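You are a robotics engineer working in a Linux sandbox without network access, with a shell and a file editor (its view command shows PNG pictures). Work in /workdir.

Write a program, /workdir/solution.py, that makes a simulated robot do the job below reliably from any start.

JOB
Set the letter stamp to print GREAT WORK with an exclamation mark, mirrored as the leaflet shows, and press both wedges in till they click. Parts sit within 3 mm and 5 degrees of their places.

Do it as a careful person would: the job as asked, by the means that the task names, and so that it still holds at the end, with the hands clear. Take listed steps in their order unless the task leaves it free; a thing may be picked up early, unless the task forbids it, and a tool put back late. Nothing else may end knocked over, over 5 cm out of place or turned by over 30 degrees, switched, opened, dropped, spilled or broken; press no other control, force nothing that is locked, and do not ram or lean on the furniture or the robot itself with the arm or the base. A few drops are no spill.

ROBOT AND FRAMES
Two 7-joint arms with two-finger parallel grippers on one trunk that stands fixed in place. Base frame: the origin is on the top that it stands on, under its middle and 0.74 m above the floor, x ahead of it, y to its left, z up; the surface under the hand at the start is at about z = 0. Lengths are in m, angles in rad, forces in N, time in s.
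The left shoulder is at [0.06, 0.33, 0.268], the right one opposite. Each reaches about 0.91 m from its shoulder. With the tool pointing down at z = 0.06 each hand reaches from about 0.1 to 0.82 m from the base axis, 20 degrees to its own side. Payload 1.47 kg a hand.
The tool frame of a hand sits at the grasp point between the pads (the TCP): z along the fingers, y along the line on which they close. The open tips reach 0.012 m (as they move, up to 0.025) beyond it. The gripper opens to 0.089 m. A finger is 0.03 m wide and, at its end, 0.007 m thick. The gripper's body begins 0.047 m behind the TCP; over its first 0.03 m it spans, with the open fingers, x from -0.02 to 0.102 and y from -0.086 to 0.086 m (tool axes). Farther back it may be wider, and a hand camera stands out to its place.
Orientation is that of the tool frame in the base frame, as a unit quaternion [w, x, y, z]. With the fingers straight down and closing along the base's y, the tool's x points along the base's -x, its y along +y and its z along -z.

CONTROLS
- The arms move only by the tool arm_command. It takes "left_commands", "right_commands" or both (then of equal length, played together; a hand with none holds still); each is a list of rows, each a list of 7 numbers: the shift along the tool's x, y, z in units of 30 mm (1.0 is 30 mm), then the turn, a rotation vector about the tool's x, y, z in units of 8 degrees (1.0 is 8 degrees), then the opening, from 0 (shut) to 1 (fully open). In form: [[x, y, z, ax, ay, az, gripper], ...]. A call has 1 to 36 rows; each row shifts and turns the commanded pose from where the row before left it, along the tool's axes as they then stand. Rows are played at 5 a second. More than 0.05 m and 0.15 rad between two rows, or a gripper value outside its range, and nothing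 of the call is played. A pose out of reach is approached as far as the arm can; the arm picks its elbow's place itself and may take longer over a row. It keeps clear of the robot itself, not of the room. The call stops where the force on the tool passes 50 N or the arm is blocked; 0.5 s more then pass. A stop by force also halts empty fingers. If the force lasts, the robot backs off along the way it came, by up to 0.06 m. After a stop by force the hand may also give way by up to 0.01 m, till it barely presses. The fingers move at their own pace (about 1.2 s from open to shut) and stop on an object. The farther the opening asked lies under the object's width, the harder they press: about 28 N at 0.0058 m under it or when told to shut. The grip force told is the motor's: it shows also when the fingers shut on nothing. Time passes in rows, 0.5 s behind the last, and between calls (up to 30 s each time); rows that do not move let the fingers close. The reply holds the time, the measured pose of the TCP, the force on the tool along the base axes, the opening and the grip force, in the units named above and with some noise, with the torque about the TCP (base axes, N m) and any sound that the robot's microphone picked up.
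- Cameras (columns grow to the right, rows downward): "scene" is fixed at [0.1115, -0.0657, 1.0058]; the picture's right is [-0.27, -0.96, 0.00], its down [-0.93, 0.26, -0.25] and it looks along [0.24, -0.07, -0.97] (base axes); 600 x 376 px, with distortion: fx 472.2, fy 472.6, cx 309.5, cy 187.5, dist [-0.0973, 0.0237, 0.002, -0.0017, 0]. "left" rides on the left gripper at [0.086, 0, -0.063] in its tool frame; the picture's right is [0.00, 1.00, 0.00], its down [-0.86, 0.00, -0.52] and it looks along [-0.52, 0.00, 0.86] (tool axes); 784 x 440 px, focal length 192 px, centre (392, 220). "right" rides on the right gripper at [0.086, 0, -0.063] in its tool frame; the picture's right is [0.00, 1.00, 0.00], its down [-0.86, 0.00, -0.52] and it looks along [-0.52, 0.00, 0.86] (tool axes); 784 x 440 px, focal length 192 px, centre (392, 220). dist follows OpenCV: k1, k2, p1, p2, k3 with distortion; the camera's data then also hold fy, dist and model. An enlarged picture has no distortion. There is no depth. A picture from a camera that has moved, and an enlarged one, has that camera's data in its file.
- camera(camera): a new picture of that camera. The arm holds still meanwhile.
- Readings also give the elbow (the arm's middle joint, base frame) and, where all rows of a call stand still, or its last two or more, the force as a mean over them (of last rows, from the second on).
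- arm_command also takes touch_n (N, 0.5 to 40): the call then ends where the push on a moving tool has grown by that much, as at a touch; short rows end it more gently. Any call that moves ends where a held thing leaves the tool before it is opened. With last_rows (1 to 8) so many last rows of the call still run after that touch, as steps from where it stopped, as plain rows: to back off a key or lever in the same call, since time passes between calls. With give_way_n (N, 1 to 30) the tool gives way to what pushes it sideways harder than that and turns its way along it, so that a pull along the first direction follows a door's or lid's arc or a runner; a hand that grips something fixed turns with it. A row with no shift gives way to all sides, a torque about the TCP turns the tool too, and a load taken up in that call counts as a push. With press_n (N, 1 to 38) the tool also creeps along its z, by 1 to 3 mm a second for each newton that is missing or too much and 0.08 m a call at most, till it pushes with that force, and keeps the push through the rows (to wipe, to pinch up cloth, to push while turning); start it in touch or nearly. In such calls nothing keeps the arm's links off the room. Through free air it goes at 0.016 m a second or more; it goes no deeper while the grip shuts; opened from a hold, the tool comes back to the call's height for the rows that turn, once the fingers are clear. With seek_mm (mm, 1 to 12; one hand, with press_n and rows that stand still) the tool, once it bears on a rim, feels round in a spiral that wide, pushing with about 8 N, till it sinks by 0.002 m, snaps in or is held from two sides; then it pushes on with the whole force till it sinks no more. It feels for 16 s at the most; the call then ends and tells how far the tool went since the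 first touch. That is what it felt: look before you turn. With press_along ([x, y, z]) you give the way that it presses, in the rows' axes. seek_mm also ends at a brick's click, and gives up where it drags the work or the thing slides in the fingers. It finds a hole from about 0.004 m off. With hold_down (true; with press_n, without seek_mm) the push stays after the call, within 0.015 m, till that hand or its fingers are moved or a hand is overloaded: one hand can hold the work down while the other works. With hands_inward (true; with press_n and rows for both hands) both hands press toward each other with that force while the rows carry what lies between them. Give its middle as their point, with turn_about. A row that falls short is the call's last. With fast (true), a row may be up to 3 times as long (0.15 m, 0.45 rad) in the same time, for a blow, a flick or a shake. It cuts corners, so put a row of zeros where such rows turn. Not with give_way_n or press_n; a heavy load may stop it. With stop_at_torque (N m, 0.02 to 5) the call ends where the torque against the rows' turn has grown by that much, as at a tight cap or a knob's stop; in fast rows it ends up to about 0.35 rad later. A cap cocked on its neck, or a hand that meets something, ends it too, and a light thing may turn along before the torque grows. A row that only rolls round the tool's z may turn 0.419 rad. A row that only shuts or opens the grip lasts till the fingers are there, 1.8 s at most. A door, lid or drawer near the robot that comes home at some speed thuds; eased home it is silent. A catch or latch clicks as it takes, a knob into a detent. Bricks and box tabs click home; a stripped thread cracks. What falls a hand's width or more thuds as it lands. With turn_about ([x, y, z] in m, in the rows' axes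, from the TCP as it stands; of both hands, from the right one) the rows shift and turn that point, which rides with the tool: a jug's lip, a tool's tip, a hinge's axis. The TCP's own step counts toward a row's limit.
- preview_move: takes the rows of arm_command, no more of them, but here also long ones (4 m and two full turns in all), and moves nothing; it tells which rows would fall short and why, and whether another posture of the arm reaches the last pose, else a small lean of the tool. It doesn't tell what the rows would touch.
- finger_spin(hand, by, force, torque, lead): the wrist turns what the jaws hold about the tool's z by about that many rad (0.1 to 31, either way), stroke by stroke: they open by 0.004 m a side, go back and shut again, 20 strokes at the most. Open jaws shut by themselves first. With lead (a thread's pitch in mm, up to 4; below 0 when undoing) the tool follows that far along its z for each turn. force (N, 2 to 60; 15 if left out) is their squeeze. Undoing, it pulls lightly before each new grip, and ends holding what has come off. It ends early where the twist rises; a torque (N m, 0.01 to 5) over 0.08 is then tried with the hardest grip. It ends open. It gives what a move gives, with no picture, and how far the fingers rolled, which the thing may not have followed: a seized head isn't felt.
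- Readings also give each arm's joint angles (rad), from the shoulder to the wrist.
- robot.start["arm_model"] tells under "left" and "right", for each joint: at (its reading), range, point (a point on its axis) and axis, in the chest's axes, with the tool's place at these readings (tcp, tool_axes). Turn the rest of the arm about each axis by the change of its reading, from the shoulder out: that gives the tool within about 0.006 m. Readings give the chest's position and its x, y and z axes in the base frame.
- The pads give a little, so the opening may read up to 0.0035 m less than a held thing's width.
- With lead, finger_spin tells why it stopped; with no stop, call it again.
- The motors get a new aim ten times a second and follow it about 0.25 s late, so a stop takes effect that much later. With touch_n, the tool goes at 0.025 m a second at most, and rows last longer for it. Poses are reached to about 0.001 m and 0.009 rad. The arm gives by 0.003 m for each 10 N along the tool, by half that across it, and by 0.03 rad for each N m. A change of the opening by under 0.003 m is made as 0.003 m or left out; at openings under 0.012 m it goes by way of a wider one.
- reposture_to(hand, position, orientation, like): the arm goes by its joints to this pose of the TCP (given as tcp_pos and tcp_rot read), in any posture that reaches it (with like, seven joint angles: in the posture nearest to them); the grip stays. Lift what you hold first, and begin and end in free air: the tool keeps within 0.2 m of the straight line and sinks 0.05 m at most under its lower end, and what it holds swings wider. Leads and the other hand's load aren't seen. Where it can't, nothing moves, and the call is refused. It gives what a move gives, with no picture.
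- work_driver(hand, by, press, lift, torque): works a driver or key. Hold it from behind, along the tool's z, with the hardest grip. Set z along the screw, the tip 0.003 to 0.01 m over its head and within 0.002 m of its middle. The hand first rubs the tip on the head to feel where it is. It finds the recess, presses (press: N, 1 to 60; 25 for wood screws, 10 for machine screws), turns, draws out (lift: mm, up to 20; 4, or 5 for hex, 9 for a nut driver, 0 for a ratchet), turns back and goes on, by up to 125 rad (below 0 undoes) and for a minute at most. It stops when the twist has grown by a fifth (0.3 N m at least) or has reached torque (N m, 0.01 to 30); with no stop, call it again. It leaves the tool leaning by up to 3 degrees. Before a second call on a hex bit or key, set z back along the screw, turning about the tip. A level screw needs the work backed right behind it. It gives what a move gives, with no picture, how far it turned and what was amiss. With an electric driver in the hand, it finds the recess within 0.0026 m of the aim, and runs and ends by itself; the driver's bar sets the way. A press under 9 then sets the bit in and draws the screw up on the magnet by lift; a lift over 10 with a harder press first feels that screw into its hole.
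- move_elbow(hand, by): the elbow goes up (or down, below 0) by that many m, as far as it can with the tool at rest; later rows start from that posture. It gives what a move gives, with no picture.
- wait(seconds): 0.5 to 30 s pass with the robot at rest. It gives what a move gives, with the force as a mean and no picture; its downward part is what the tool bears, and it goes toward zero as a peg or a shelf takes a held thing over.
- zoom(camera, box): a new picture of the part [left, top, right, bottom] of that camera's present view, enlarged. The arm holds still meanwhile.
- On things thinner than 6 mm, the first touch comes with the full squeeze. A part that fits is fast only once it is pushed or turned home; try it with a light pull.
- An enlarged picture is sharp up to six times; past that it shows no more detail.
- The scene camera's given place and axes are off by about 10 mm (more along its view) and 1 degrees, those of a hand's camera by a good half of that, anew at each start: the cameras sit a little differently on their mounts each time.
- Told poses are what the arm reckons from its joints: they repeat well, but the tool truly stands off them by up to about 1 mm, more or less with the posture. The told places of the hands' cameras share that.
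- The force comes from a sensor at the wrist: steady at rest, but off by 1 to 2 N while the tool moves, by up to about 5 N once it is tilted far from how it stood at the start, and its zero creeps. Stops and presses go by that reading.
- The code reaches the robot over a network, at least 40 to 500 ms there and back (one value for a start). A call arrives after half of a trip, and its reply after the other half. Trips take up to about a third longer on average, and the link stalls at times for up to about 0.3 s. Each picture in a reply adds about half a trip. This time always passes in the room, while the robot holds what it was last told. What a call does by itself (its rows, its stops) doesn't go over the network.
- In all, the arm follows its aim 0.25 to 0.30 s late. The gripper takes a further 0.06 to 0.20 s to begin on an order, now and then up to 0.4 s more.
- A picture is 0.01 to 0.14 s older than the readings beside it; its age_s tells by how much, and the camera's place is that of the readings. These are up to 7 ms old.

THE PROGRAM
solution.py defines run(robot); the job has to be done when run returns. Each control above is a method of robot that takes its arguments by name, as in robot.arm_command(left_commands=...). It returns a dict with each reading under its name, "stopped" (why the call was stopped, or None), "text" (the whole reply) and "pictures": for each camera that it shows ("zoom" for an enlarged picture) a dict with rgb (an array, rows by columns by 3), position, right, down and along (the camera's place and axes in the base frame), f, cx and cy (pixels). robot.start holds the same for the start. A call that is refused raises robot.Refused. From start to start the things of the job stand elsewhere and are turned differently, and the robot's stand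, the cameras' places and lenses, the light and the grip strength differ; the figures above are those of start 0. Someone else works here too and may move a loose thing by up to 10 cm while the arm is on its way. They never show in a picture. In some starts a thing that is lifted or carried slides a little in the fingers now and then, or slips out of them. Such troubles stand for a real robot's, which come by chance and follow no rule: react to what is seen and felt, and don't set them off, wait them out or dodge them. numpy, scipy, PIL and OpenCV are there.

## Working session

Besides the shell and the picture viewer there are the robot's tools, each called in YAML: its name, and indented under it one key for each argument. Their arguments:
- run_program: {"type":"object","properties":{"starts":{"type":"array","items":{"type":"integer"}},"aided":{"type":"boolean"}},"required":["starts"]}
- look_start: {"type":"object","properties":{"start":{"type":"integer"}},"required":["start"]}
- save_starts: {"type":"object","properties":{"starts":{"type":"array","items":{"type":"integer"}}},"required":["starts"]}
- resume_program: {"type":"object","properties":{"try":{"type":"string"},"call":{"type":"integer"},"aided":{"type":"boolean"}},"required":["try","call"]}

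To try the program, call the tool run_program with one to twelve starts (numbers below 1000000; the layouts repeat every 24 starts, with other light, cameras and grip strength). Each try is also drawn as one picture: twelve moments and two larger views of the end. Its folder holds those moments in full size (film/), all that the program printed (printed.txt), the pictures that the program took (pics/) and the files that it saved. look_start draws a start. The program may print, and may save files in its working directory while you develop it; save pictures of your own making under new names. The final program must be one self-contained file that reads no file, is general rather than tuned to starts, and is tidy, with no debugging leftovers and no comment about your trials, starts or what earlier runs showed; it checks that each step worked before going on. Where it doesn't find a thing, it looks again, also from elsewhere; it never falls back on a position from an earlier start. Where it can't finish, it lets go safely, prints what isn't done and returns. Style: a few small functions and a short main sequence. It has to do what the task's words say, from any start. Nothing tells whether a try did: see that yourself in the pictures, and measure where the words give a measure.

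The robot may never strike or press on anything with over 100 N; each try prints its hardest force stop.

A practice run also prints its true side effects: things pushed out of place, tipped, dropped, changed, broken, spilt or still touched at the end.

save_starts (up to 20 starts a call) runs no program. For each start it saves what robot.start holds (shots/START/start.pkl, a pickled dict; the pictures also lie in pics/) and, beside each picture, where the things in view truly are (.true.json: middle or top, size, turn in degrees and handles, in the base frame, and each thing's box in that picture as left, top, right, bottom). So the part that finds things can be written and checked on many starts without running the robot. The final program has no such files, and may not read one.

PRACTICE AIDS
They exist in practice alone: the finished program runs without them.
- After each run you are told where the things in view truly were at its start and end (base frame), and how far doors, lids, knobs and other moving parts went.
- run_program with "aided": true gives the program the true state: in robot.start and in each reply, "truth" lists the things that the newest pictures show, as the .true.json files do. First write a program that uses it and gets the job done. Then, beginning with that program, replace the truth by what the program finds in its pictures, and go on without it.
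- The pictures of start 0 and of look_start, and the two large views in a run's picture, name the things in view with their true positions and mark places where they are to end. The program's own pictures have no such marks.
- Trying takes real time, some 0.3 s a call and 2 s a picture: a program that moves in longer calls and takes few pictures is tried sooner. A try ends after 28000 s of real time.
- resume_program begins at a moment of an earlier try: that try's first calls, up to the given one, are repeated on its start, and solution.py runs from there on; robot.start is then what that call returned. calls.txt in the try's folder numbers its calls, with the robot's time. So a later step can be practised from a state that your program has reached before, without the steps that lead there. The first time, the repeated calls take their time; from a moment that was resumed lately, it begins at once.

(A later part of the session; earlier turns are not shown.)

run_program:
  starts: [85,96,97,98,99,100,101,102,103,104,105,106]
  aided: false

```text
start 85: the program ran to its end; ended at 778 s after 467 calls; force stops 0; side effects: none; picture: runs/024_start85/film.png
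truly, at the start (base frame, m): line bar middle [0.393, -0.491, 0.007], turned -114.0 degrees; letter g block middle [0.239, -0.68, 0.014], turned 77.0 degrees; letter r block middle [0.217, -0.192, 0.014], turned -177.0 degrees; letter e block middle [0.264, -0.568, 0.014], turned -113.0 degrees; letter a block middle [0.309, -0.572, 0.014], turned -9.0 degrees; letter t block middle [0.369, -0.256, 0.014], turned 57.0 degrees; letter w block middle [0.289, -0.157, 0.014], turned -143.0 degrees; letter o block middle [0.447, -0.14, 0.014], turned -26.0 degrees; letter r block middle [0.364, -0.609, 0.014], turned 135.0 degrees; letter k block middle [0.293, -0.675, 0.014], turned 149.0 degrees; exclamation mark block middle [0.117, -0.496, 0.014], turned -47.0 degrees; locking wedge middle [0.116, -0.093, 0.007], turned -165.0 degrees; locking wedge middle [0.103, -0.581, 0.007], turned 9.0 degrees; wooden grip middle [0.395, 0.055, 0.048], turned -90.0 degrees; yellow ink roller middle [0.32, 0.055, 0.01], turned -90.0 degrees; knurled nut middle [0.415, 0.135, 0.006], turned -90.0 degrees
truly, at the end (base frame, m): line bar middle [0.286, -0.359, 0.019], turned 90.0 degrees; letter g block middle [0.306, -0.409, 0.026], turned -90.0 degrees; letter r block middle [0.306, -0.387, 0.026], turned -90.0 degrees; letter e block middle [0.306, -0.367, 0.026], turned -89.0 degrees; letter a block middle [0.306, -0.345, 0.026], turned -90.0 degrees; letter t block middle [0.306, -0.322, 0.026], turned -90.0 degrees; letter w block middle [0.265, -0.409, 0.026], turned -90.0 degrees; letter o block middle [0.264, -0.383, 0.026], turned -90.0 degrees; letter r block middle [0.264, -0.361, 0.026], turned -90.0 degrees; letter k block middle [0.264, -0.34, 0.026], turned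 -90.0 degrees; exclamation mark block middle [0.264, -0.321, 0.026], turned -90.0 degrees; locking wedge middle [0.265, -0.305, 0.024], turned 90.0 degrees; locking wedge middle [0.306, -0.305, 0.024], turned 90.0 degrees; wooden grip middle [0.395, 0.055, 0.048], turned -90.0 degrees; yellow ink roller middle [0.32, 0.055, 0.01], turned -90.0 degrees; letter frame middle [0.285, -0.36, 0.012], turned -90.0 degrees
Trying again: the fingers did not get hold of the bar.
Trying again: the fingers did not get hold of the E.
Trying again: the fingers did not get hold of the E.
Trying again: the K lies otherwise than expected.

start 96: the program ran to its end; ended at 639 s after 417 calls; force stops 0; side effects: none; picture: runs/024_start96/film.png
truly, at the start (base frame, m): line bar middle [0.452, 0.019, 0.007], turned 84.0 degrees; letter g block middle [0.476, -0.198, 0.014], turned -30.0 degrees; letter r block middle [0.128, -0.094, 0.014], turned -123.0 degrees; letter e block middle [0.278, -0.25, 0.014], turned -177.0 degrees; letter a block middle [0.411, -0.203, 0.014], turned 104.0 degrees; letter t block middle [0.245, 0.053, 0.014], turned -126.0 degrees; letter w block middle [0.192, -0.191, 0.014], turned -43.0 degrees; letter o block middle [0.229, -0.068, 0.014], turned -94.0 degrees; letter r block middle [0.212, -0.31, 0.014], turned 26.0 degrees; letter k block middle [0.402, -0.422, 0.014], turned 172.0 degrees; exclamation mark block middle [0.23, -0.014, 0.014], turned -63.0 degrees; locking wedge middle [0.35, 0.204, 0.007], turned 139.0 degrees; locking wedge middle [0.396, -0.34, 0.007], turned -130.0 degrees; letter stamp leaflet middle [0.614, -0.146, 0.133], turned -88.0 degrees; letter frame middle [0.335, -0.11, 0.012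], turned -90.0 degrees; wooden grip middle [0.445, 0.305, 0.048], turned -90.0 degrees
truly, at the end (base frame, m): line bar middle [0.335, -0.11, 0.019], turned -90.0 degrees; letter g block middle [0.356, -0.161, 0.026], turned -90.0 degrees; letter r block middle [0.356, -0.138, 0.026], turned -89.0 degrees; letter e block middle [0.356, -0.118, 0.026], turned -89.0 degrees; letter a block middle [0.356, -0.096, 0.026], turned -89.0 degrees; letter t block middle [0.356, -0.074, 0.026], turned -90.0 degrees; letter w block middle [0.315, -0.159, 0.026], turned -90.0 degrees; letter o block middle [0.314, -0.133, 0.026], turned -90.0 degrees; letter r block middle [0.314, -0.111, 0.026], turned -90.0 degrees; letter k block middle [0.314, -0.089, 0.026], turned -90.0 degrees; exclamation mark block middle [0.315, -0.069, 0.026], turned -91.0 degrees; locking wedge middle [0.314, -0.055, 0.024], turned 90.0 degrees; locking wedge middle [0.356, -0.055, 0.024], turned 90.0 degrees; letter frame middle [0.335, -0.11, 0.012], turned -90.0 degrees; letter stamp leaflet middle [0.614, -0.146, 0.133], turned -88.0 degrees; roller frame middle [0.34, 0.53, 0.068], turned -90.0 degrees

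start 97: the program ran to its end; ended at 547 s after 398 calls; force stops 0; side effects: none; picture: runs/024_start97/film.png
truly, at the start (base frame, m): line bar middle [0.434, -0.102, 0.007], turned 94.0 degrees; letter g block middle [0.37, -0.199, 0.014], turned 157.0 degrees; letter r block middle [0.193, -0.102, 0.014], turned -59.0 degrees; letter e block middle [0.399, -0.324, 0.014], turned 130.0 degrees; letter a block middle [0.298, -0.006, 0.014], turned -172.0 degrees; letter t block middle [0.184, -0.156, 0.014], turned -159.0 degrees; letter w block middle [0.129, 0.042, 0.014], turned -173.0 degrees; letter o block middle [0.276, 0.051, 0.014], turned 45.0 degrees; letter r block middle [0.463, -0.41, 0.014], turned -162.0 degrees; letter k block middle [0.305, -0.335, 0.014], turned -48.0 degrees; exclamation mark block middle [0.375, -0.017, 0.014], turned -57.0 degrees; locking wedge middle [0.049, 0.064, 0.007], turned -90.0 degrees; locking wedge middle [0.114, -0.163, 0.007], turned -111.0 degrees; letter stamp leaflet middle [0.561, -0.155, 0.133], turned -90.0 degrees; letter frame middle [0.285, -0.16, 0.012], turned -90.0 degrees; wooden grip middle [0.395, 0.255, 0.048], turned -90.0 degrees
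truly, at the end (base frame, m): line bar middle [0.285, -0.16, 0.019], turned -90.0 degrees; letter g block middle [0.306, -0.211, 0.026], turned -90.0 degrees; letter r block middle [0.306, -0.188, 0.026], turned -90.0 degrees; letter e block middle [0.306, -0.168, 0.026], turned -90.0 degrees; letter a block middle [0.306, -0.145, 0.026], turned -90.0 degrees; letter t block middle [0.306, -0.122, 0.026], turned -90.0 degrees; letter w block middle [0.264, -0.209, 0.026], turned -90.0 degrees; letter o block middle [0.264, -0.183, 0.026], turned 90.0 degrees; letter r block middle [0.264, -0.161, 0.026], turned -90.0 degrees; letter k block middle [0.264, -0.14, 0.026], turned -90.0 degrees; exclamation mark block middle [0.264, -0.121, 0.026], turned -90.0 degrees; locking wedge middle [0.265, -0.105, 0.024], turned 90.0 degrees; locking wedge middle [0.306, -0.105, 0.024], turned 90.0 degrees; letter frame middle [0.285, -0.16, 0.012], turned -90.0 degrees; letter stamp leaflet middle [0.561, -0.155, 0.133], turned -90.0 degrees; red picture wheel middle [0.29, 0.655, 0.006], turned -90.0 degrees

start 98: the program ran to its end; ended at 825 s after 443 calls; force stops 0; side effects: none; picture: runs/024_start98/film.png
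truly, at the start (base frame, m): line bar middle [0.416, 0.081, 0.007], turned 57.0 degrees; letter g block middle [0.272, -0.377, 0.014], turned -154.0 degrees; letter r block middle [0.241, -0.198, 0.014], turned 31.0 degrees; letter e block middle [0.337, -0.324, 0.014], turned -48.0 degrees; letter a block middle [0.235, -0.309, 0.014], turned 140.0 degrees; letter t block middle [0.285, 0.067, 0.014], turned -72.0 degrees; letter w block middle [0.21, 0.09, 0.014], turned -66.0 degrees; letter o block middle [0.2, 0.15, 0.014], turned -49.0 degrees; letter r block middle [0.12, -0.22, 0.014], turned 141.0 degrees; letter k block middle [0.234, -0.057, 0.014], turned -113.0 degrees; exclamation mark block middle [0.284, -0.259, 0.014], turned -88.0 degrees; locking wedge middle [0.244, -0.147, 0.007], turned -66.0 degrees; locking wedge middle [0.15, -0.123, 0.007], turned 10.0 degrees; letter frame middle [0.335, -0.11, 0.012], turned -90.0 degrees; letter stamp leaflet middle [0.609, -0.11, 0.133], turned -90.0 degrees; wooden grip middle [0.445, 0.305, 0.048], turned -90.0 degrees
truly, at the end (base frame, m): line bar middle [0.335, -0.109, 0.019], turned -90.0 degrees; letter g block middle [0.355, -0.159, 0.026], turned -90.0 degrees; letter r block middle [0.356, -0.137, 0.026], turned -90.0 degrees; letter e block middle [0.355, -0.116, 0.026], turned -90.0 degrees; letter a block middle [0.355, -0.095, 0.026], turned -90.0 degrees; letter t block middle [0.356, -0.072, 0.026], turned -90.0 degrees; letter w block middle [0.314, -0.158, 0.026], turned -90.0 degrees; letter o block middle [0.314, -0.132, 0.026], turned -91.0 degrees; letter r block middle [0.314, -0.11, 0.026], turned -90.0 degrees; letter k block middle [0.314, -0.088, 0.026], turned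 -90.0 degrees; exclamation mark block middle [0.314, -0.07, 0.026], turned -90.0 degrees; locking wedge middle [0.355, -0.054, 0.024], turned 90.0 degrees; locking wedge middle [0.314, -0.054, 0.024], turned 90.0 degrees; letter frame middle [0.335, -0.11, 0.012], turned -90.0 degrees; letter stamp leaflet middle [0.609, -0.11, 0.133], turned -90.0 degrees; roller frame middle [0.34, 0.53, 0.068], turned -90.0 degrees
Trying again: the wedge lies otherwise than expected.

start 99: the program ran to its end; ended at 713 s after 437 calls; force stops 0; side effects: none; picture: runs/024_start99/film.png
truly, at the start (base frame, m): line bar middle [0.361, 0.147, 0.007], turned 173.0 degrees; letter g block middle [0.41, 0.074, 0.014], turned 63.0 degrees; letter r block middle [0.097, 0.081, 0.014], turned -28.0 degrees; letter e block middle [0.167, -0.2, 0.014], turned -122.0 degrees; letter a block middle [0.387, -0.033, 0.014], turned -67.0 degrees; letter t block middle [0.254, 0.221, 0.014], turned 22.0 degrees; letter w block middle [0.308, -0.259, 0.014], turned 121.0 degrees; letter o block middle [0.366, -0.182, 0.014], turned -56.0 degrees; letter r block middle [0.171, -0.093, 0.014], turned 73.0 degrees; letter k block middle [0.24, -0.28, 0.014], turned -35.0 degrees; exclamation mark block middle [0.199, -0.142, 0.014], turned 36.0 degrees; locking wedge middle [0.168, 0.03, 0.007], turned -150.0 degrees; locking wedge middle [0.272, -0.396, 0.007], turned 39.0 degrees; letter stamp leaflet middle [0.57, -0.052, 0.133], turned -91.0 degrees; letter frame middle [0.285, -0.06, 0.012], turned -90.0 degrees
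truly, at the end (base frame, m): line bar middle [0.285, -0.06, 0.019], turned -90.0 degrees; letter g block middle [0.305, -0.11, 0.026], turned -90.0 degrees; letter r block middle [0.264, -0.061, 0.026], turned -90.0 degrees; letter e block middle [0.306, -0.066, 0.026], turned -90.0 degrees; letter a block middle [0.306, -0.045, 0.026], turned -89.0 degrees; letter t block middle [0.305, -0.022, 0.026], turned -90.0 degrees; letter w block middle [0.264, -0.109, 0.026], turned -90.0 degrees; letter o block middle [0.264, -0.083, 0.026], turned 90.0 degrees; letter r block middle [0.306, -0.087, 0.026], turned -91.0 degrees; letter k block middle [0.264, -0.038, 0.026], turned -91.0 degrees; exclamation mark block middle [0.264, -0.019, 0.026], turned -90.0 degrees; locking wedge middle [0.305, -0.005, 0.024], turned -90.0 degrees; locking wedge middle [0.264, -0.005, 0.024], turned 90.0 degrees; letter frame middle [0.285, -0.06, 0.012], turned -90.0 degrees; letter stamp leaflet middle [0.57, -0.052, 0.133], turned -91.0 degrees; roller frame middle [0.29, 0.58, 0.068], turned -90.0 degrees
Trying again: the wedge slipped out.

start 100: the program ran to its end; ended at 712 s after 433 calls; force stops 0; side effects: none; picture: runs/024_start100/film.png
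truly, at the start (base frame, m): line bar middle [0.214, -0.291, 0.007], turned 56.0 degrees; letter g block middle [0.547, -0.404, 0.014], turned -107.0 degrees; letter r block middle [0.405, 0.154, 0.014], turned -102.0 degrees; letter e block middle [0.266, -0.383, 0.014], turned 68.0 degrees; letter a block middle [0.358, 0.042, 0.014], turned 140.0 degrees; letter t block middle [0.355, 0.101, 0.014], turned -109.0 degrees; letter w block middle [0.259, -0.078, 0.014], turned 63.0 degrees; letter o block middle [0.233, -0.002, 0.014], turned 77.0 degrees; letter r block middle [0.2, -0.063, 0.014], turned 96.0 degrees; letter k block middle [0.244, -0.437, 0.014], turned -16.0 degrees; exclamation mark block middle [0.233, 0.092, 0.014], turned 91.0 degrees; locking wedge middle [0.275, 0.118, 0.007], turned 16.0 degrees; locking wedge middle [0.378, -0.382, 0.007], turned -40.0 degrees; letter frame middle [0.335, -0.11, 0.012], turned -90.0 degrees; letter stamp leaflet middle [0.603, -0.154, 0.133], turned -91.0 degrees; wooden grip middle [0.445, 0.305, 0.048], turned -90.0 degrees
truly, at the end (base frame, m): line bar middle [0.335, -0.11, 0.019], turned -90.0 degrees; letter g block middle [0.356, -0.159, 0.026], turned -90.0 degrees; letter r block middle [0.314, -0.109, 0.026], turned -90.0 degrees; letter e block middle [0.356, -0.116, 0.026], turned -91.0 degrees; letter a block middle [0.356, -0.094, 0.026], turned -90.0 degrees; letter t block middle [0.356, -0.072, 0.026], turned -90.0 degrees; letter w block middle [0.315, -0.157, 0.026], turned -90.0 degrees; letter o block middle [0.314, -0.131, 0.026], turned 90.0 degrees; letter r block middle [0.355, -0.137, 0.026], turned -90.0 degrees; letter k block middle [0.314, -0.088, 0.026], turned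 -90.0 degrees; exclamation mark block middle [0.314, -0.069, 0.026], turned -90.0 degrees; locking wedge middle [0.356, -0.054, 0.024], turned 90.0 degrees; locking wedge middle [0.314, -0.054, 0.024], turned 91.0 degrees; letter frame middle [0.335, -0.11, 0.012], turned -90.0 degrees; letter stamp leaflet middle [0.607, -0.154, 0.133], turned -90.0 degrees; roller frame middle [0.34, 0.53, 0.068], turned -90.0 degrees
Trying again: the fingers did not get hold of the A.

start 101: the program ran to its end; ended at 650 s after 453 calls; force stops 0; side effects: none; picture: runs/024_start101/film.png
truly, at the start (base frame, m): line bar middle [0.339, -0.008, 0.007], turned -19.0 degrees; letter g block middle [0.451, -0.476, 0.014], turned 1.0 degrees; letter r block middle [0.569, -0.087, 0.014], turned -152.0 degrees; letter e block middle [0.101, -0.499, 0.014], turned -57.0 degrees; letter a block middle [0.138, -0.113, 0.014], turned -173.0 degrees; letter t block middle [0.142, -0.199, 0.014], turned 34.0 degrees; letter w block middle [0.363, -0.562, 0.014], turned 100.0 degrees; letter o block middle [0.468, -0.207, 0.014], turned 139.0 degrees; letter r block middle [0.533, -0.621, 0.014], turned 127.0 degrees; letter k block middle [0.259, -0.424, 0.014], turned 55.0 degrees; exclamation mark block middle [0.374, -0.168, 0.014], turned 28.0 degrees; locking wedge middle [0.233, -0.199, 0.007], turned 40.0 degrees; locking wedge middle [0.457, -0.333, 0.007], turned 99.0 degrees; wooden grip middle [0.445, 0.105, 0.048], turned -90.0 degrees; yellow ink roller middle [0.37, 0.105, 0.01], turned -90.0 degrees; green ink roller middle [0.4, 0.17, 0.01], turned -90.0 degrees
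truly, at the end (base frame, m): line bar middle [0.335, -0.309, 0.019], turned -90.0 degrees; letter g block middle [0.356, -0.36, 0.026], turned -90.0 degrees; letter r block middle [0.356, -0.338, 0.026], turned -90.0 degrees; letter e block middle [0.356, -0.317, 0.026], turned -90.0 degrees; letter a block middle [0.356, -0.295, 0.026], turned -90.0 degrees; letter t block middle [0.356, -0.272, 0.026], turned -91.0 degrees; letter w block middle [0.314, -0.357, 0.026], turned -90.0 degrees; letter o block middle [0.315, -0.332, 0.026], turned -90.0 degrees; letter r block middle [0.314, -0.31, 0.026], turned -90.0 degrees; letter k block middle [0.315, -0.288, 0.026], turned -90.0 degrees; exclamation mark block middle [0.314, -0.269, 0.026], turned -90.0 degrees; locking wedge middle [0.314, -0.254, 0.024], turned 90.0 degrees; locking wedge middle [0.355, -0.254, 0.024], turned 90.0 degrees; letter frame middle [0.335, -0.31, 0.012], turned -90.0 degrees; wooden grip middle [0.445, 0.105, 0.048], turned -90.0 degrees; red ink roller middle [0.29, 0.105, 0.01], turned -90.0 degrees
Trying again: the bar lies otherwise than expected.

start 102: the program ran to its end; ended at 675 s after 444 calls; force stops 0; side effects: none; picture: runs/024_start102/film.png
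truly, at the start (base frame, m): line bar middle [0.44, 0.074, 0.007], turned -154.0 degrees; letter g block middle [0.183, -0.299, 0.014], turned 32.0 degrees; letter r block middle [0.241, -0.135, 0.014], turned 148.0 degrees; letter e block middle [0.395, -0.358, 0.014], turned 37.0 degrees; letter a block middle [0.472, -0.088, 0.014], turned 53.0 degrees; letter t block middle [0.329, -0.053, 0.014], turned -78.0 degrees; letter w block middle [0.124, -0.215, 0.014], turned -13.0 degrees; letter o block middle [0.372, -0.003, 0.014], turned -68.0 degrees; letter r block middle [0.268, -0.007, 0.014], turned -151.0 degrees; letter k block middle [0.258, -0.455, 0.014], turned -150.0 degrees; exclamation mark block middle [0.184, -0.107, 0.014], turned 35.0 degrees; locking wedge middle [0.429, -0.282, 0.007], turned -72.0 degrees; locking wedge middle [0.259, -0.363, 0.007], turned 38.0 degrees; letter stamp leaflet middle [0.62, -0.205, 0.133], turned -90.0 degrees; wooden grip middle [0.445, 0.205, 0.048], turned -90.0 degrees; letter frame middle [0.335, -0.21, 0.012], turned -90.0 degrees
truly, at the end (base frame, m): line bar middle [0.332, -0.211, 0.019], turned -93.0 degrees; letter g block middle [0.351, -0.262, 0.026], turned -93.0 degrees; letter r block middle [0.352, -0.239, 0.026], turned -93.0 degrees; letter e block middle [0.353, -0.219, 0.026], turned -92.0 degrees; letter a block middle [0.354, -0.197, 0.026], turned -92.0 degrees; letter t block middle [0.354, -0.175, 0.026], turned -92.0 degrees; letter w block middle [0.309, -0.258, 0.026], turned -92.0 degrees; letter o block middle [0.31, -0.232, 0.026], turned -92.0 degrees; letter r block middle [0.311, -0.21, 0.026], turned -92.0 degrees; letter k block middle [0.312, -0.188, 0.026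], turned -92.0 degrees; exclamation mark block middle [0.314, -0.17, 0.026], turned -93.0 degrees; locking wedge middle [0.355, -0.157, 0.024], turned 88.0 degrees; locking wedge middle [0.314, -0.155, 0.024], turned 87.0 degrees; letter frame middle [0.332, -0.211, 0.012], turned -93.0 degrees; letter stamp leaflet middle [0.62, -0.205, 0.133], turned -90.0 degrees; wooden grip middle [0.445, 0.205, 0.048], turned -90.0 degrees

start 103: the program ran to its end; ended at 635 s after 434 calls; force stops 0; side effects: none; picture: runs/024_start103/film.png
truly, at the start (base frame, m): line bar middle [0.315, 0.131, 0.007], turned 146.0 degrees; letter g block middle [0.132, 0.049, 0.014], turned 53.0 degrees; letter r block middle [0.382, -0.053, 0.014], turned -138.0 degrees; letter e block middle [0.541, -0.304, 0.014], turned 29.0 degrees; letter a block middle [0.129, 0.099, 0.014], turned 5.0 degrees; letter t block middle [0.199, -0.057, 0.014], turned -144.0 degrees; letter w block middle [0.225, -0.314, 0.014], turned 32.0 degrees; letter o block middle [0.37, 0.017, 0.014], turned 110.0 degrees; letter r block middle [0.043, -0.181, 0.014], turned 27.0 degrees; letter k block middle [0.17, -0.224, 0.014], turned 127.0 degrees; exclamation mark block middle [0.413, -0.109, 0.014], turned -149.0 degrees; locking wedge middle [0.131, -0.139, 0.007], turned -98.0 degrees; locking wedge middle [0.387, -0.236, 0.007], turned 117.0 degrees; letter stamp leaflet middle [0.56, -0.038, 0.133], turned -90.0 degrees; letter frame middle [0.285, -0.06, 0.012], turned -90.0 degrees
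truly, at the end (base frame, m): line bar middle [0.285, -0.06, 0.019], turned -90.0 degrees; letter g block middle [0.306, -0.111, 0.026], turned -90.0 degrees; letter r block middle [0.306, -0.088, 0.026], turned -90.0 degrees; letter e block middle [0.306, -0.068, 0.026], turned -90.0 degrees; letter a block middle [0.306, -0.046, 0.026], turned -90.0 degrees; letter t block middle [0.306, -0.023, 0.026], turned -90.0 degrees; letter w block middle [0.264, -0.108, 0.026], turned -90.0 degrees; letter o block middle [0.264, -0.082, 0.026], turned 90.0 degrees; letter r block middle [0.264, -0.06, 0.026], turned -90.0 degrees; letter k block middle [0.264, -0.039, 0.026], turned -90.0 degrees; exclamation mark block middle [0.264, -0.02, 0.026], turned -90.0 degrees; locking wedge middle [0.306, -0.004, 0.024], turned 89.0 degrees; locking wedge middle [0.264, -0.004, 0.024], turned 90.0 degrees; letter frame middle [0.285, -0.06, 0.012], turned -90.0 degrees; letter stamp leaflet middle [0.56, -0.038, 0.133], turned -90.0 degrees; roller frame middle [0.29, 0.58, 0.068], turned -90.0 degrees

start 104: the program ran to its end; ended at 804 s after 499 calls; force stops 0; side effects: none; picture: runs/024_start104/film.png
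truly, at the start (base frame, m): line bar middle [0.195, -0.244, 0.007], turned 104.0 degrees; letter g block middle [0.359, -0.293, 0.014], turned 74.0 degrees; letter r block middle [0.189, 0.047, 0.014], turned -77.0 degrees; letter e block middle [0.366, -0.222, 0.014], turned 47.0 degrees; letter a block middle [0.297, -0.367, 0.014], turned -96.0 degrees; letter t block middle [0.259, 0.084, 0.014], turned 85.0 degrees; letter w block middle [0.422, -0.016, 0.014], turned -49.0 degrees; letter o block middle [0.184, -0.079, 0.014], turned -57.0 degrees; letter r block middle [0.13, -0.227, 0.014], turned 22.0 degrees; letter k block middle [0.29, -0.28, 0.014], turned -77.0 degrees; exclamation mark block middle [0.28, 0.225, 0.014], turned 127.0 degrees; locking wedge middle [0.368, -0.115, 0.007], turned 50.0 degrees; locking wedge middle [0.276, -0.207, 0.007], turned -143.0 degrees; letter stamp leaflet middle [0.563, -0.064, 0.133], turned -90.0 degrees; letter frame middle [0.285, -0.06, 0.012], turned -90.0 degrees
truly, at the end (base frame, m): line bar middle [0.285, -0.063, 0.019], turned -93.0 degrees; letter g block middle [0.303, -0.113, 0.026], turned -93.0 degrees; letter r block middle [0.304, -0.09, 0.026], turned -93.0 degrees; letter e block middle [0.305, -0.07, 0.026], turned -92.0 degrees; letter a block middle [0.306, -0.048, 0.026], turned -93.0 degrees; letter t block middle [0.307, -0.026, 0.026], turned -93.0 degrees; letter w block middle [0.261, -0.11, 0.026], turned -93.0 degrees; letter o block middle [0.263, -0.084, 0.026], turned -93.0 degrees; letter r block middle [0.264, -0.062, 0.026], turned -93.0 degrees; letter k block middle [0.265, -0.041, 0.026], turned -93.0 degrees; exclamation mark block middle [0.266, -0.022, 0.026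], turned -93.0 degrees; locking wedge middle [0.308, -0.008, 0.024], turned 87.0 degrees; locking wedge middle [0.267, -0.006, 0.024], turned 87.0 degrees; letter frame middle [0.285, -0.063, 0.012], turned -93.0 degrees; letter stamp leaflet middle [0.563, -0.064, 0.133], turned -90.0 degrees; roller frame middle [0.29, 0.58, 0.068], turned -90.0 degrees
Trying again: the bar lies otherwise than expected.
Trying again: the frame is not where it was.

start 105: the program ran to its end; ended at 634 s after 420 calls; force stops 0; side effects: none; picture: runs/024_start105/film.png
truly, at the start (base frame, m): line bar middle [0.133, -0.098, 0.007], turned 20.0 degrees; letter g block middle [0.268, -0.278, 0.014], turned 88.0 degrees; letter r block middle [0.424, 0.019, 0.014], turned -69.0 degrees; letter e block middle [0.34, -0.29, 0.014], turned 19.0 degrees; letter a block middle [0.452, -0.288, 0.014], turned -96.0 degrees; letter t block middle [0.367, 0.08, 0.014], turned -68.0 degrees; letter w block middle [0.386, -0.384, 0.014], turned 10.0 degrees; letter o block middle [0.103, 0.104, 0.014], turned -56.0 degrees; letter r block middle [0.253, -0.185, 0.014], turned -30.0 degrees; letter k block middle [0.169, -0.236, 0.014], turned 143.0 degrees; exclamation mark block middle [0.459, 0.179, 0.014], turned 2.0 degrees; locking wedge middle [0.232, -0.009, 0.007], turned 154.0 degrees; locking wedge middle [0.47, -0.352, 0.007], turned 155.0 degrees; letter stamp leaflet middle [0.617, -0.08, 0.133], turned -88.0 degrees; letter frame middle [0.335, -0.11, 0.012], turned -90.0 degrees; wooden grip middle [0.445, 0.305, 0.048], turned -90.0 degrees
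truly, at the end (base frame, m): line bar middle [0.335, -0.11, 0.019], turned -90.0 degrees; letter g block middle [0.356, -0.16, 0.026], turned -90.0 degrees; letter r block middle [0.314, -0.11, 0.026], turned -90.0 degrees; letter e block middle [0.356, -0.117, 0.026], turned -90.0 degrees; letter a block middle [0.355, -0.095, 0.026], turned -90.0 degrees; letter t block middle [0.356, -0.072, 0.026], turned -90.0 degrees; letter w block middle [0.314, -0.158, 0.026], turned -90.0 degrees; letter o block middle [0.314, -0.133, 0.026], turned 88.0 degrees; letter r block middle [0.356, -0.137, 0.026], turned -91.0 degrees; letter k block middle [0.314, -0.088, 0.026], turned -90.0 degrees; exclamation mark block middle [0.314, -0.069, 0.026], turned -90.0 degrees; locking wedge middle [0.355, -0.055, 0.024], turned 90.0 degrees; locking wedge middle [0.314, -0.055, 0.024], turned 90.0 degrees; letter frame middle [0.335, -0.11, 0.012], turned -90.0 degrees; letter stamp leaflet middle [0.617, -0.08, 0.133], turned -88.0 degrees; roller frame middle [0.34, 0.53, 0.068], turned -90.0 degrees
Trying again: the bar lies otherwise than expected.
Trying again: the ! lies otherwise than expected.

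start 106: the program ran to its end; ended at 665 s after 424 calls; force stops 0; side effects: none; picture: runs/024_start106/film.png
truly, at the start (base frame, m): line bar middle [0.414, 0.182, 0.007], turned 95.0 degrees; letter g block middle [0.503, -0.367, 0.014], turned -160.0 degrees; letter r block middle [0.116, -0.049, 0.014], turned 34.0 degrees; letter e block middle [0.345, -0.201, 0.014], turned 63.0 degrees; letter a block middle [0.18, -0.16, 0.014], turned 20.0 degrees; letter t block middle [0.361, 0.21, 0.014], turned 4.0 degrees; letter w block middle [0.143, -0.207, 0.014], turned 166.0 degrees; letter o block middle [0.173, 0.145, 0.014], turned 56.0 degrees; letter r block middle [0.24, -0.207, 0.014], turned -174.0 degrees; letter k block middle [0.297, -0.353, 0.014], turned -178.0 degrees; exclamation mark block middle [0.184, -0.102, 0.014], turned -174.0 degrees; locking wedge middle [0.257, 0.088, 0.007], turned -95.0 degrees; locking wedge middle [0.432, 0.035, 0.007], turned -167.0 degrees; letter stamp leaflet middle [0.567, -0.078, 0.133], turned -89.0 degrees; letter frame middle [0.285, -0.06, 0.012], turned -90.0 degrees; wooden grip middle [0.395, 0.355, 0.048], turned -90.0 degrees
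truly, at the end (base frame, m): line bar middle [0.285, -0.06, 0.019], turned 90.0 degrees; letter g block middle [0.305, -0.109, 0.026], turned -90.0 degrees; letter r block middle [0.264, -0.061, 0.026], turned -90.0 degrees; letter e block middle [0.305, -0.066, 0.026], turned -90.0 degrees; letter a block middle [0.305, -0.044, 0.026], turned -90.0 degrees; letter t block middle [0.306, -0.022, 0.026], turned -90.0 degrees; letter w block middle [0.264, -0.108, 0.026], turned -90.0 degrees; letter o block middle [0.264, -0.083, 0.026], turned 90.0 degrees; letter r block middle [0.306, -0.087, 0.026], turned -90.0 degrees; letter k block middle [0.264, -0.039, 0.026], turned -90.0 degrees; exclamation mark block middle [0.264, -0.019, 0.026], turned -90.0 degrees; locking wedge middle [0.305, -0.004, 0.024], turned 90.0 degrees; locking wedge middle [0.264, -0.005, 0.024], turned 90.0 degrees; letter frame middle [0.285, -0.06, 0.012], turned -90.0 degrees; letter stamp leaflet middle [0.567, -0.078, 0.133], turned -89.0 degrees; roller frame middle [0.29, 0.58, 0.068], turned -90.0 degrees
```

```bash
cd /workdir && cmp solution.py /tmp/sol_024.py && echo same && wc -l solution.py && ls runs | tail -15 && cat runs/024_start102/printed.txt && cat runs/024_start104/printed.txt && cat runs/024_start100/printed.txt
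```

```text
same
1444 solution.py
022_start37
023_start32
023_start34
024_start100
024_start101
024_start102
024_start103
024_start104
024_start105
024_start106
024_start85
024_start96
024_start97
024_start98
024_start99
Trying again: the bar lies otherwise than expected.
Trying again: the frame is not where it was.
Trying again: the fingers did not get hold of the A.
```

View /workdir/runs/024_start102/film.png

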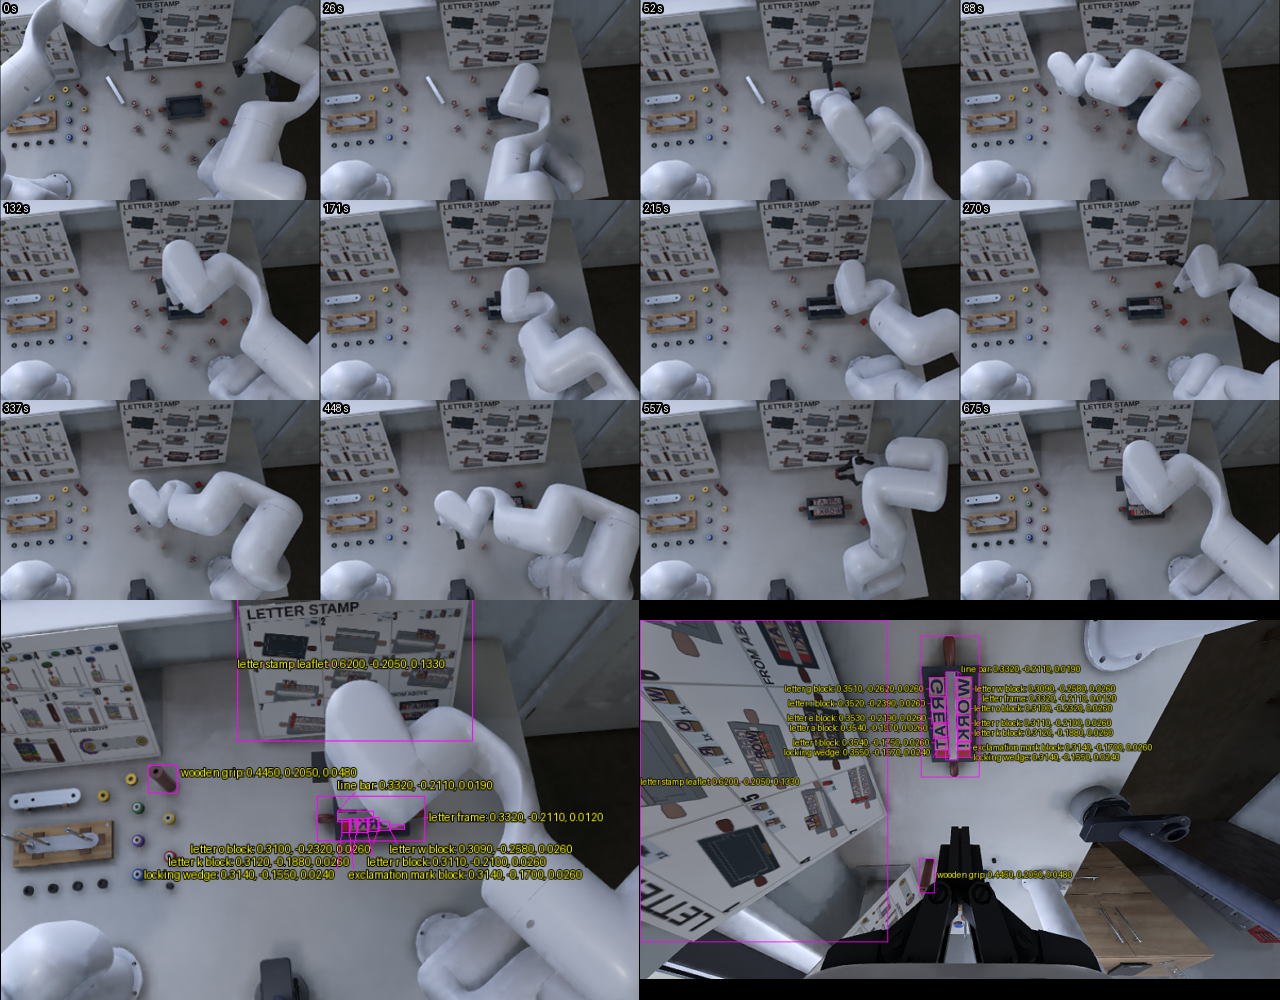

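```bash
cd /workdir && ls runs/024_start102 && head -c 600 runs/024_start102/calls.txt; echo; wc -l runs/024_start102/calls.txt; sed -n 15,70p runs/024_start102/calls.txt | cut -c1-200
```

```text
calls.txt
film
film.png
pics
printed.txt
solution.py
1 2.8 s arm_command
2 5.3 s reposture_to
3 7.0 s arm_command
4 10.7 s reposture_to
5 10.8 s zoom
6 15.2 s reposture_to
7 15.2 s zoom
8 18.1 s preview_move
9 25.6 s arm_command
10 25.7 s zoom
11 25.9 s preview_move
12 29.1 s arm_command
13 29.2 s zoom
14 29.4 s preview_move
15 32.6 s arm_command
16 32.7 s zoom
17 32.9 s preview_move
18 36.2 s arm_command
19 36.2 s zoom
20 38.2 s preview_move
21 40.2 s arm_command
22 41.7 s reposture_to
23 42.5 s reposture_to
24 46.4 s reposture_to
25 46.5 s zoom
26 46.6 s zoom
27 47.2 s zoom
28 47.9 s zoom
29 48.9 s zoom
30 50.0 s zoom
31 51.0 s zoom
32 52.0 s 
444 runs/024_start102/calls.txt
15 32.6 s arm_command
16 32.7 s zoom
17 32.9 s preview_move
18 36.2 s arm_command
19 36.2 s zoom
20 38.2 s preview_move
21 40.2 s arm_command
22 41.7 s reposture_to
23 42.5 s reposture_to
24 46.4 s reposture_to
25 46.5 s zoom
26 46.6 s zoom
27 47.2 s zoom
28 47.9 s zoom
29 48.9 s zoom
30 50.0 s zoom
31 51.0 s zoom
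32 52.0 s zoom
33 53.1 s zoom
34 54.3 s zoom
35 59.6 s reposture_to
36 59.7 s zoom
37 59.9 s zoom
38 60.9 s zoom
39 62.0 s zoom
40 65.3 s reposture_to
41 65.4 s zoom
42 69.6 s reposture_to
43 69.7 s zoom
44 74.8 s reposture_to
45 75.0 s preview_move
46 82.8 s arm_command
47 82.9 s zoom
48 84.8 s arm_command
49 86.8 s arm_command
50 88.4 s arm_command
51 89.6 s arm_command
52 89.8 s preview_move
53 97.6 s arm_command
54 99.0 s arm_command
55 99.0 s zoom
56 99.4 s zoom
57 101.7 s arm_command
58 103.5 s arm_command
59 104.5 s arm_command
60 105.8 s arm_command
61 106.8 s arm_command
62 124.6 s arm_command
63 126.9 s arm_command
64 128.2 s arm_command
65 128.2 s zoom
66 128.4 s preview_move
67 130.5 s arm_command
68 131.5 s reposture_to
69 133.8 s reposture_to
70 133.9 s zoom
```

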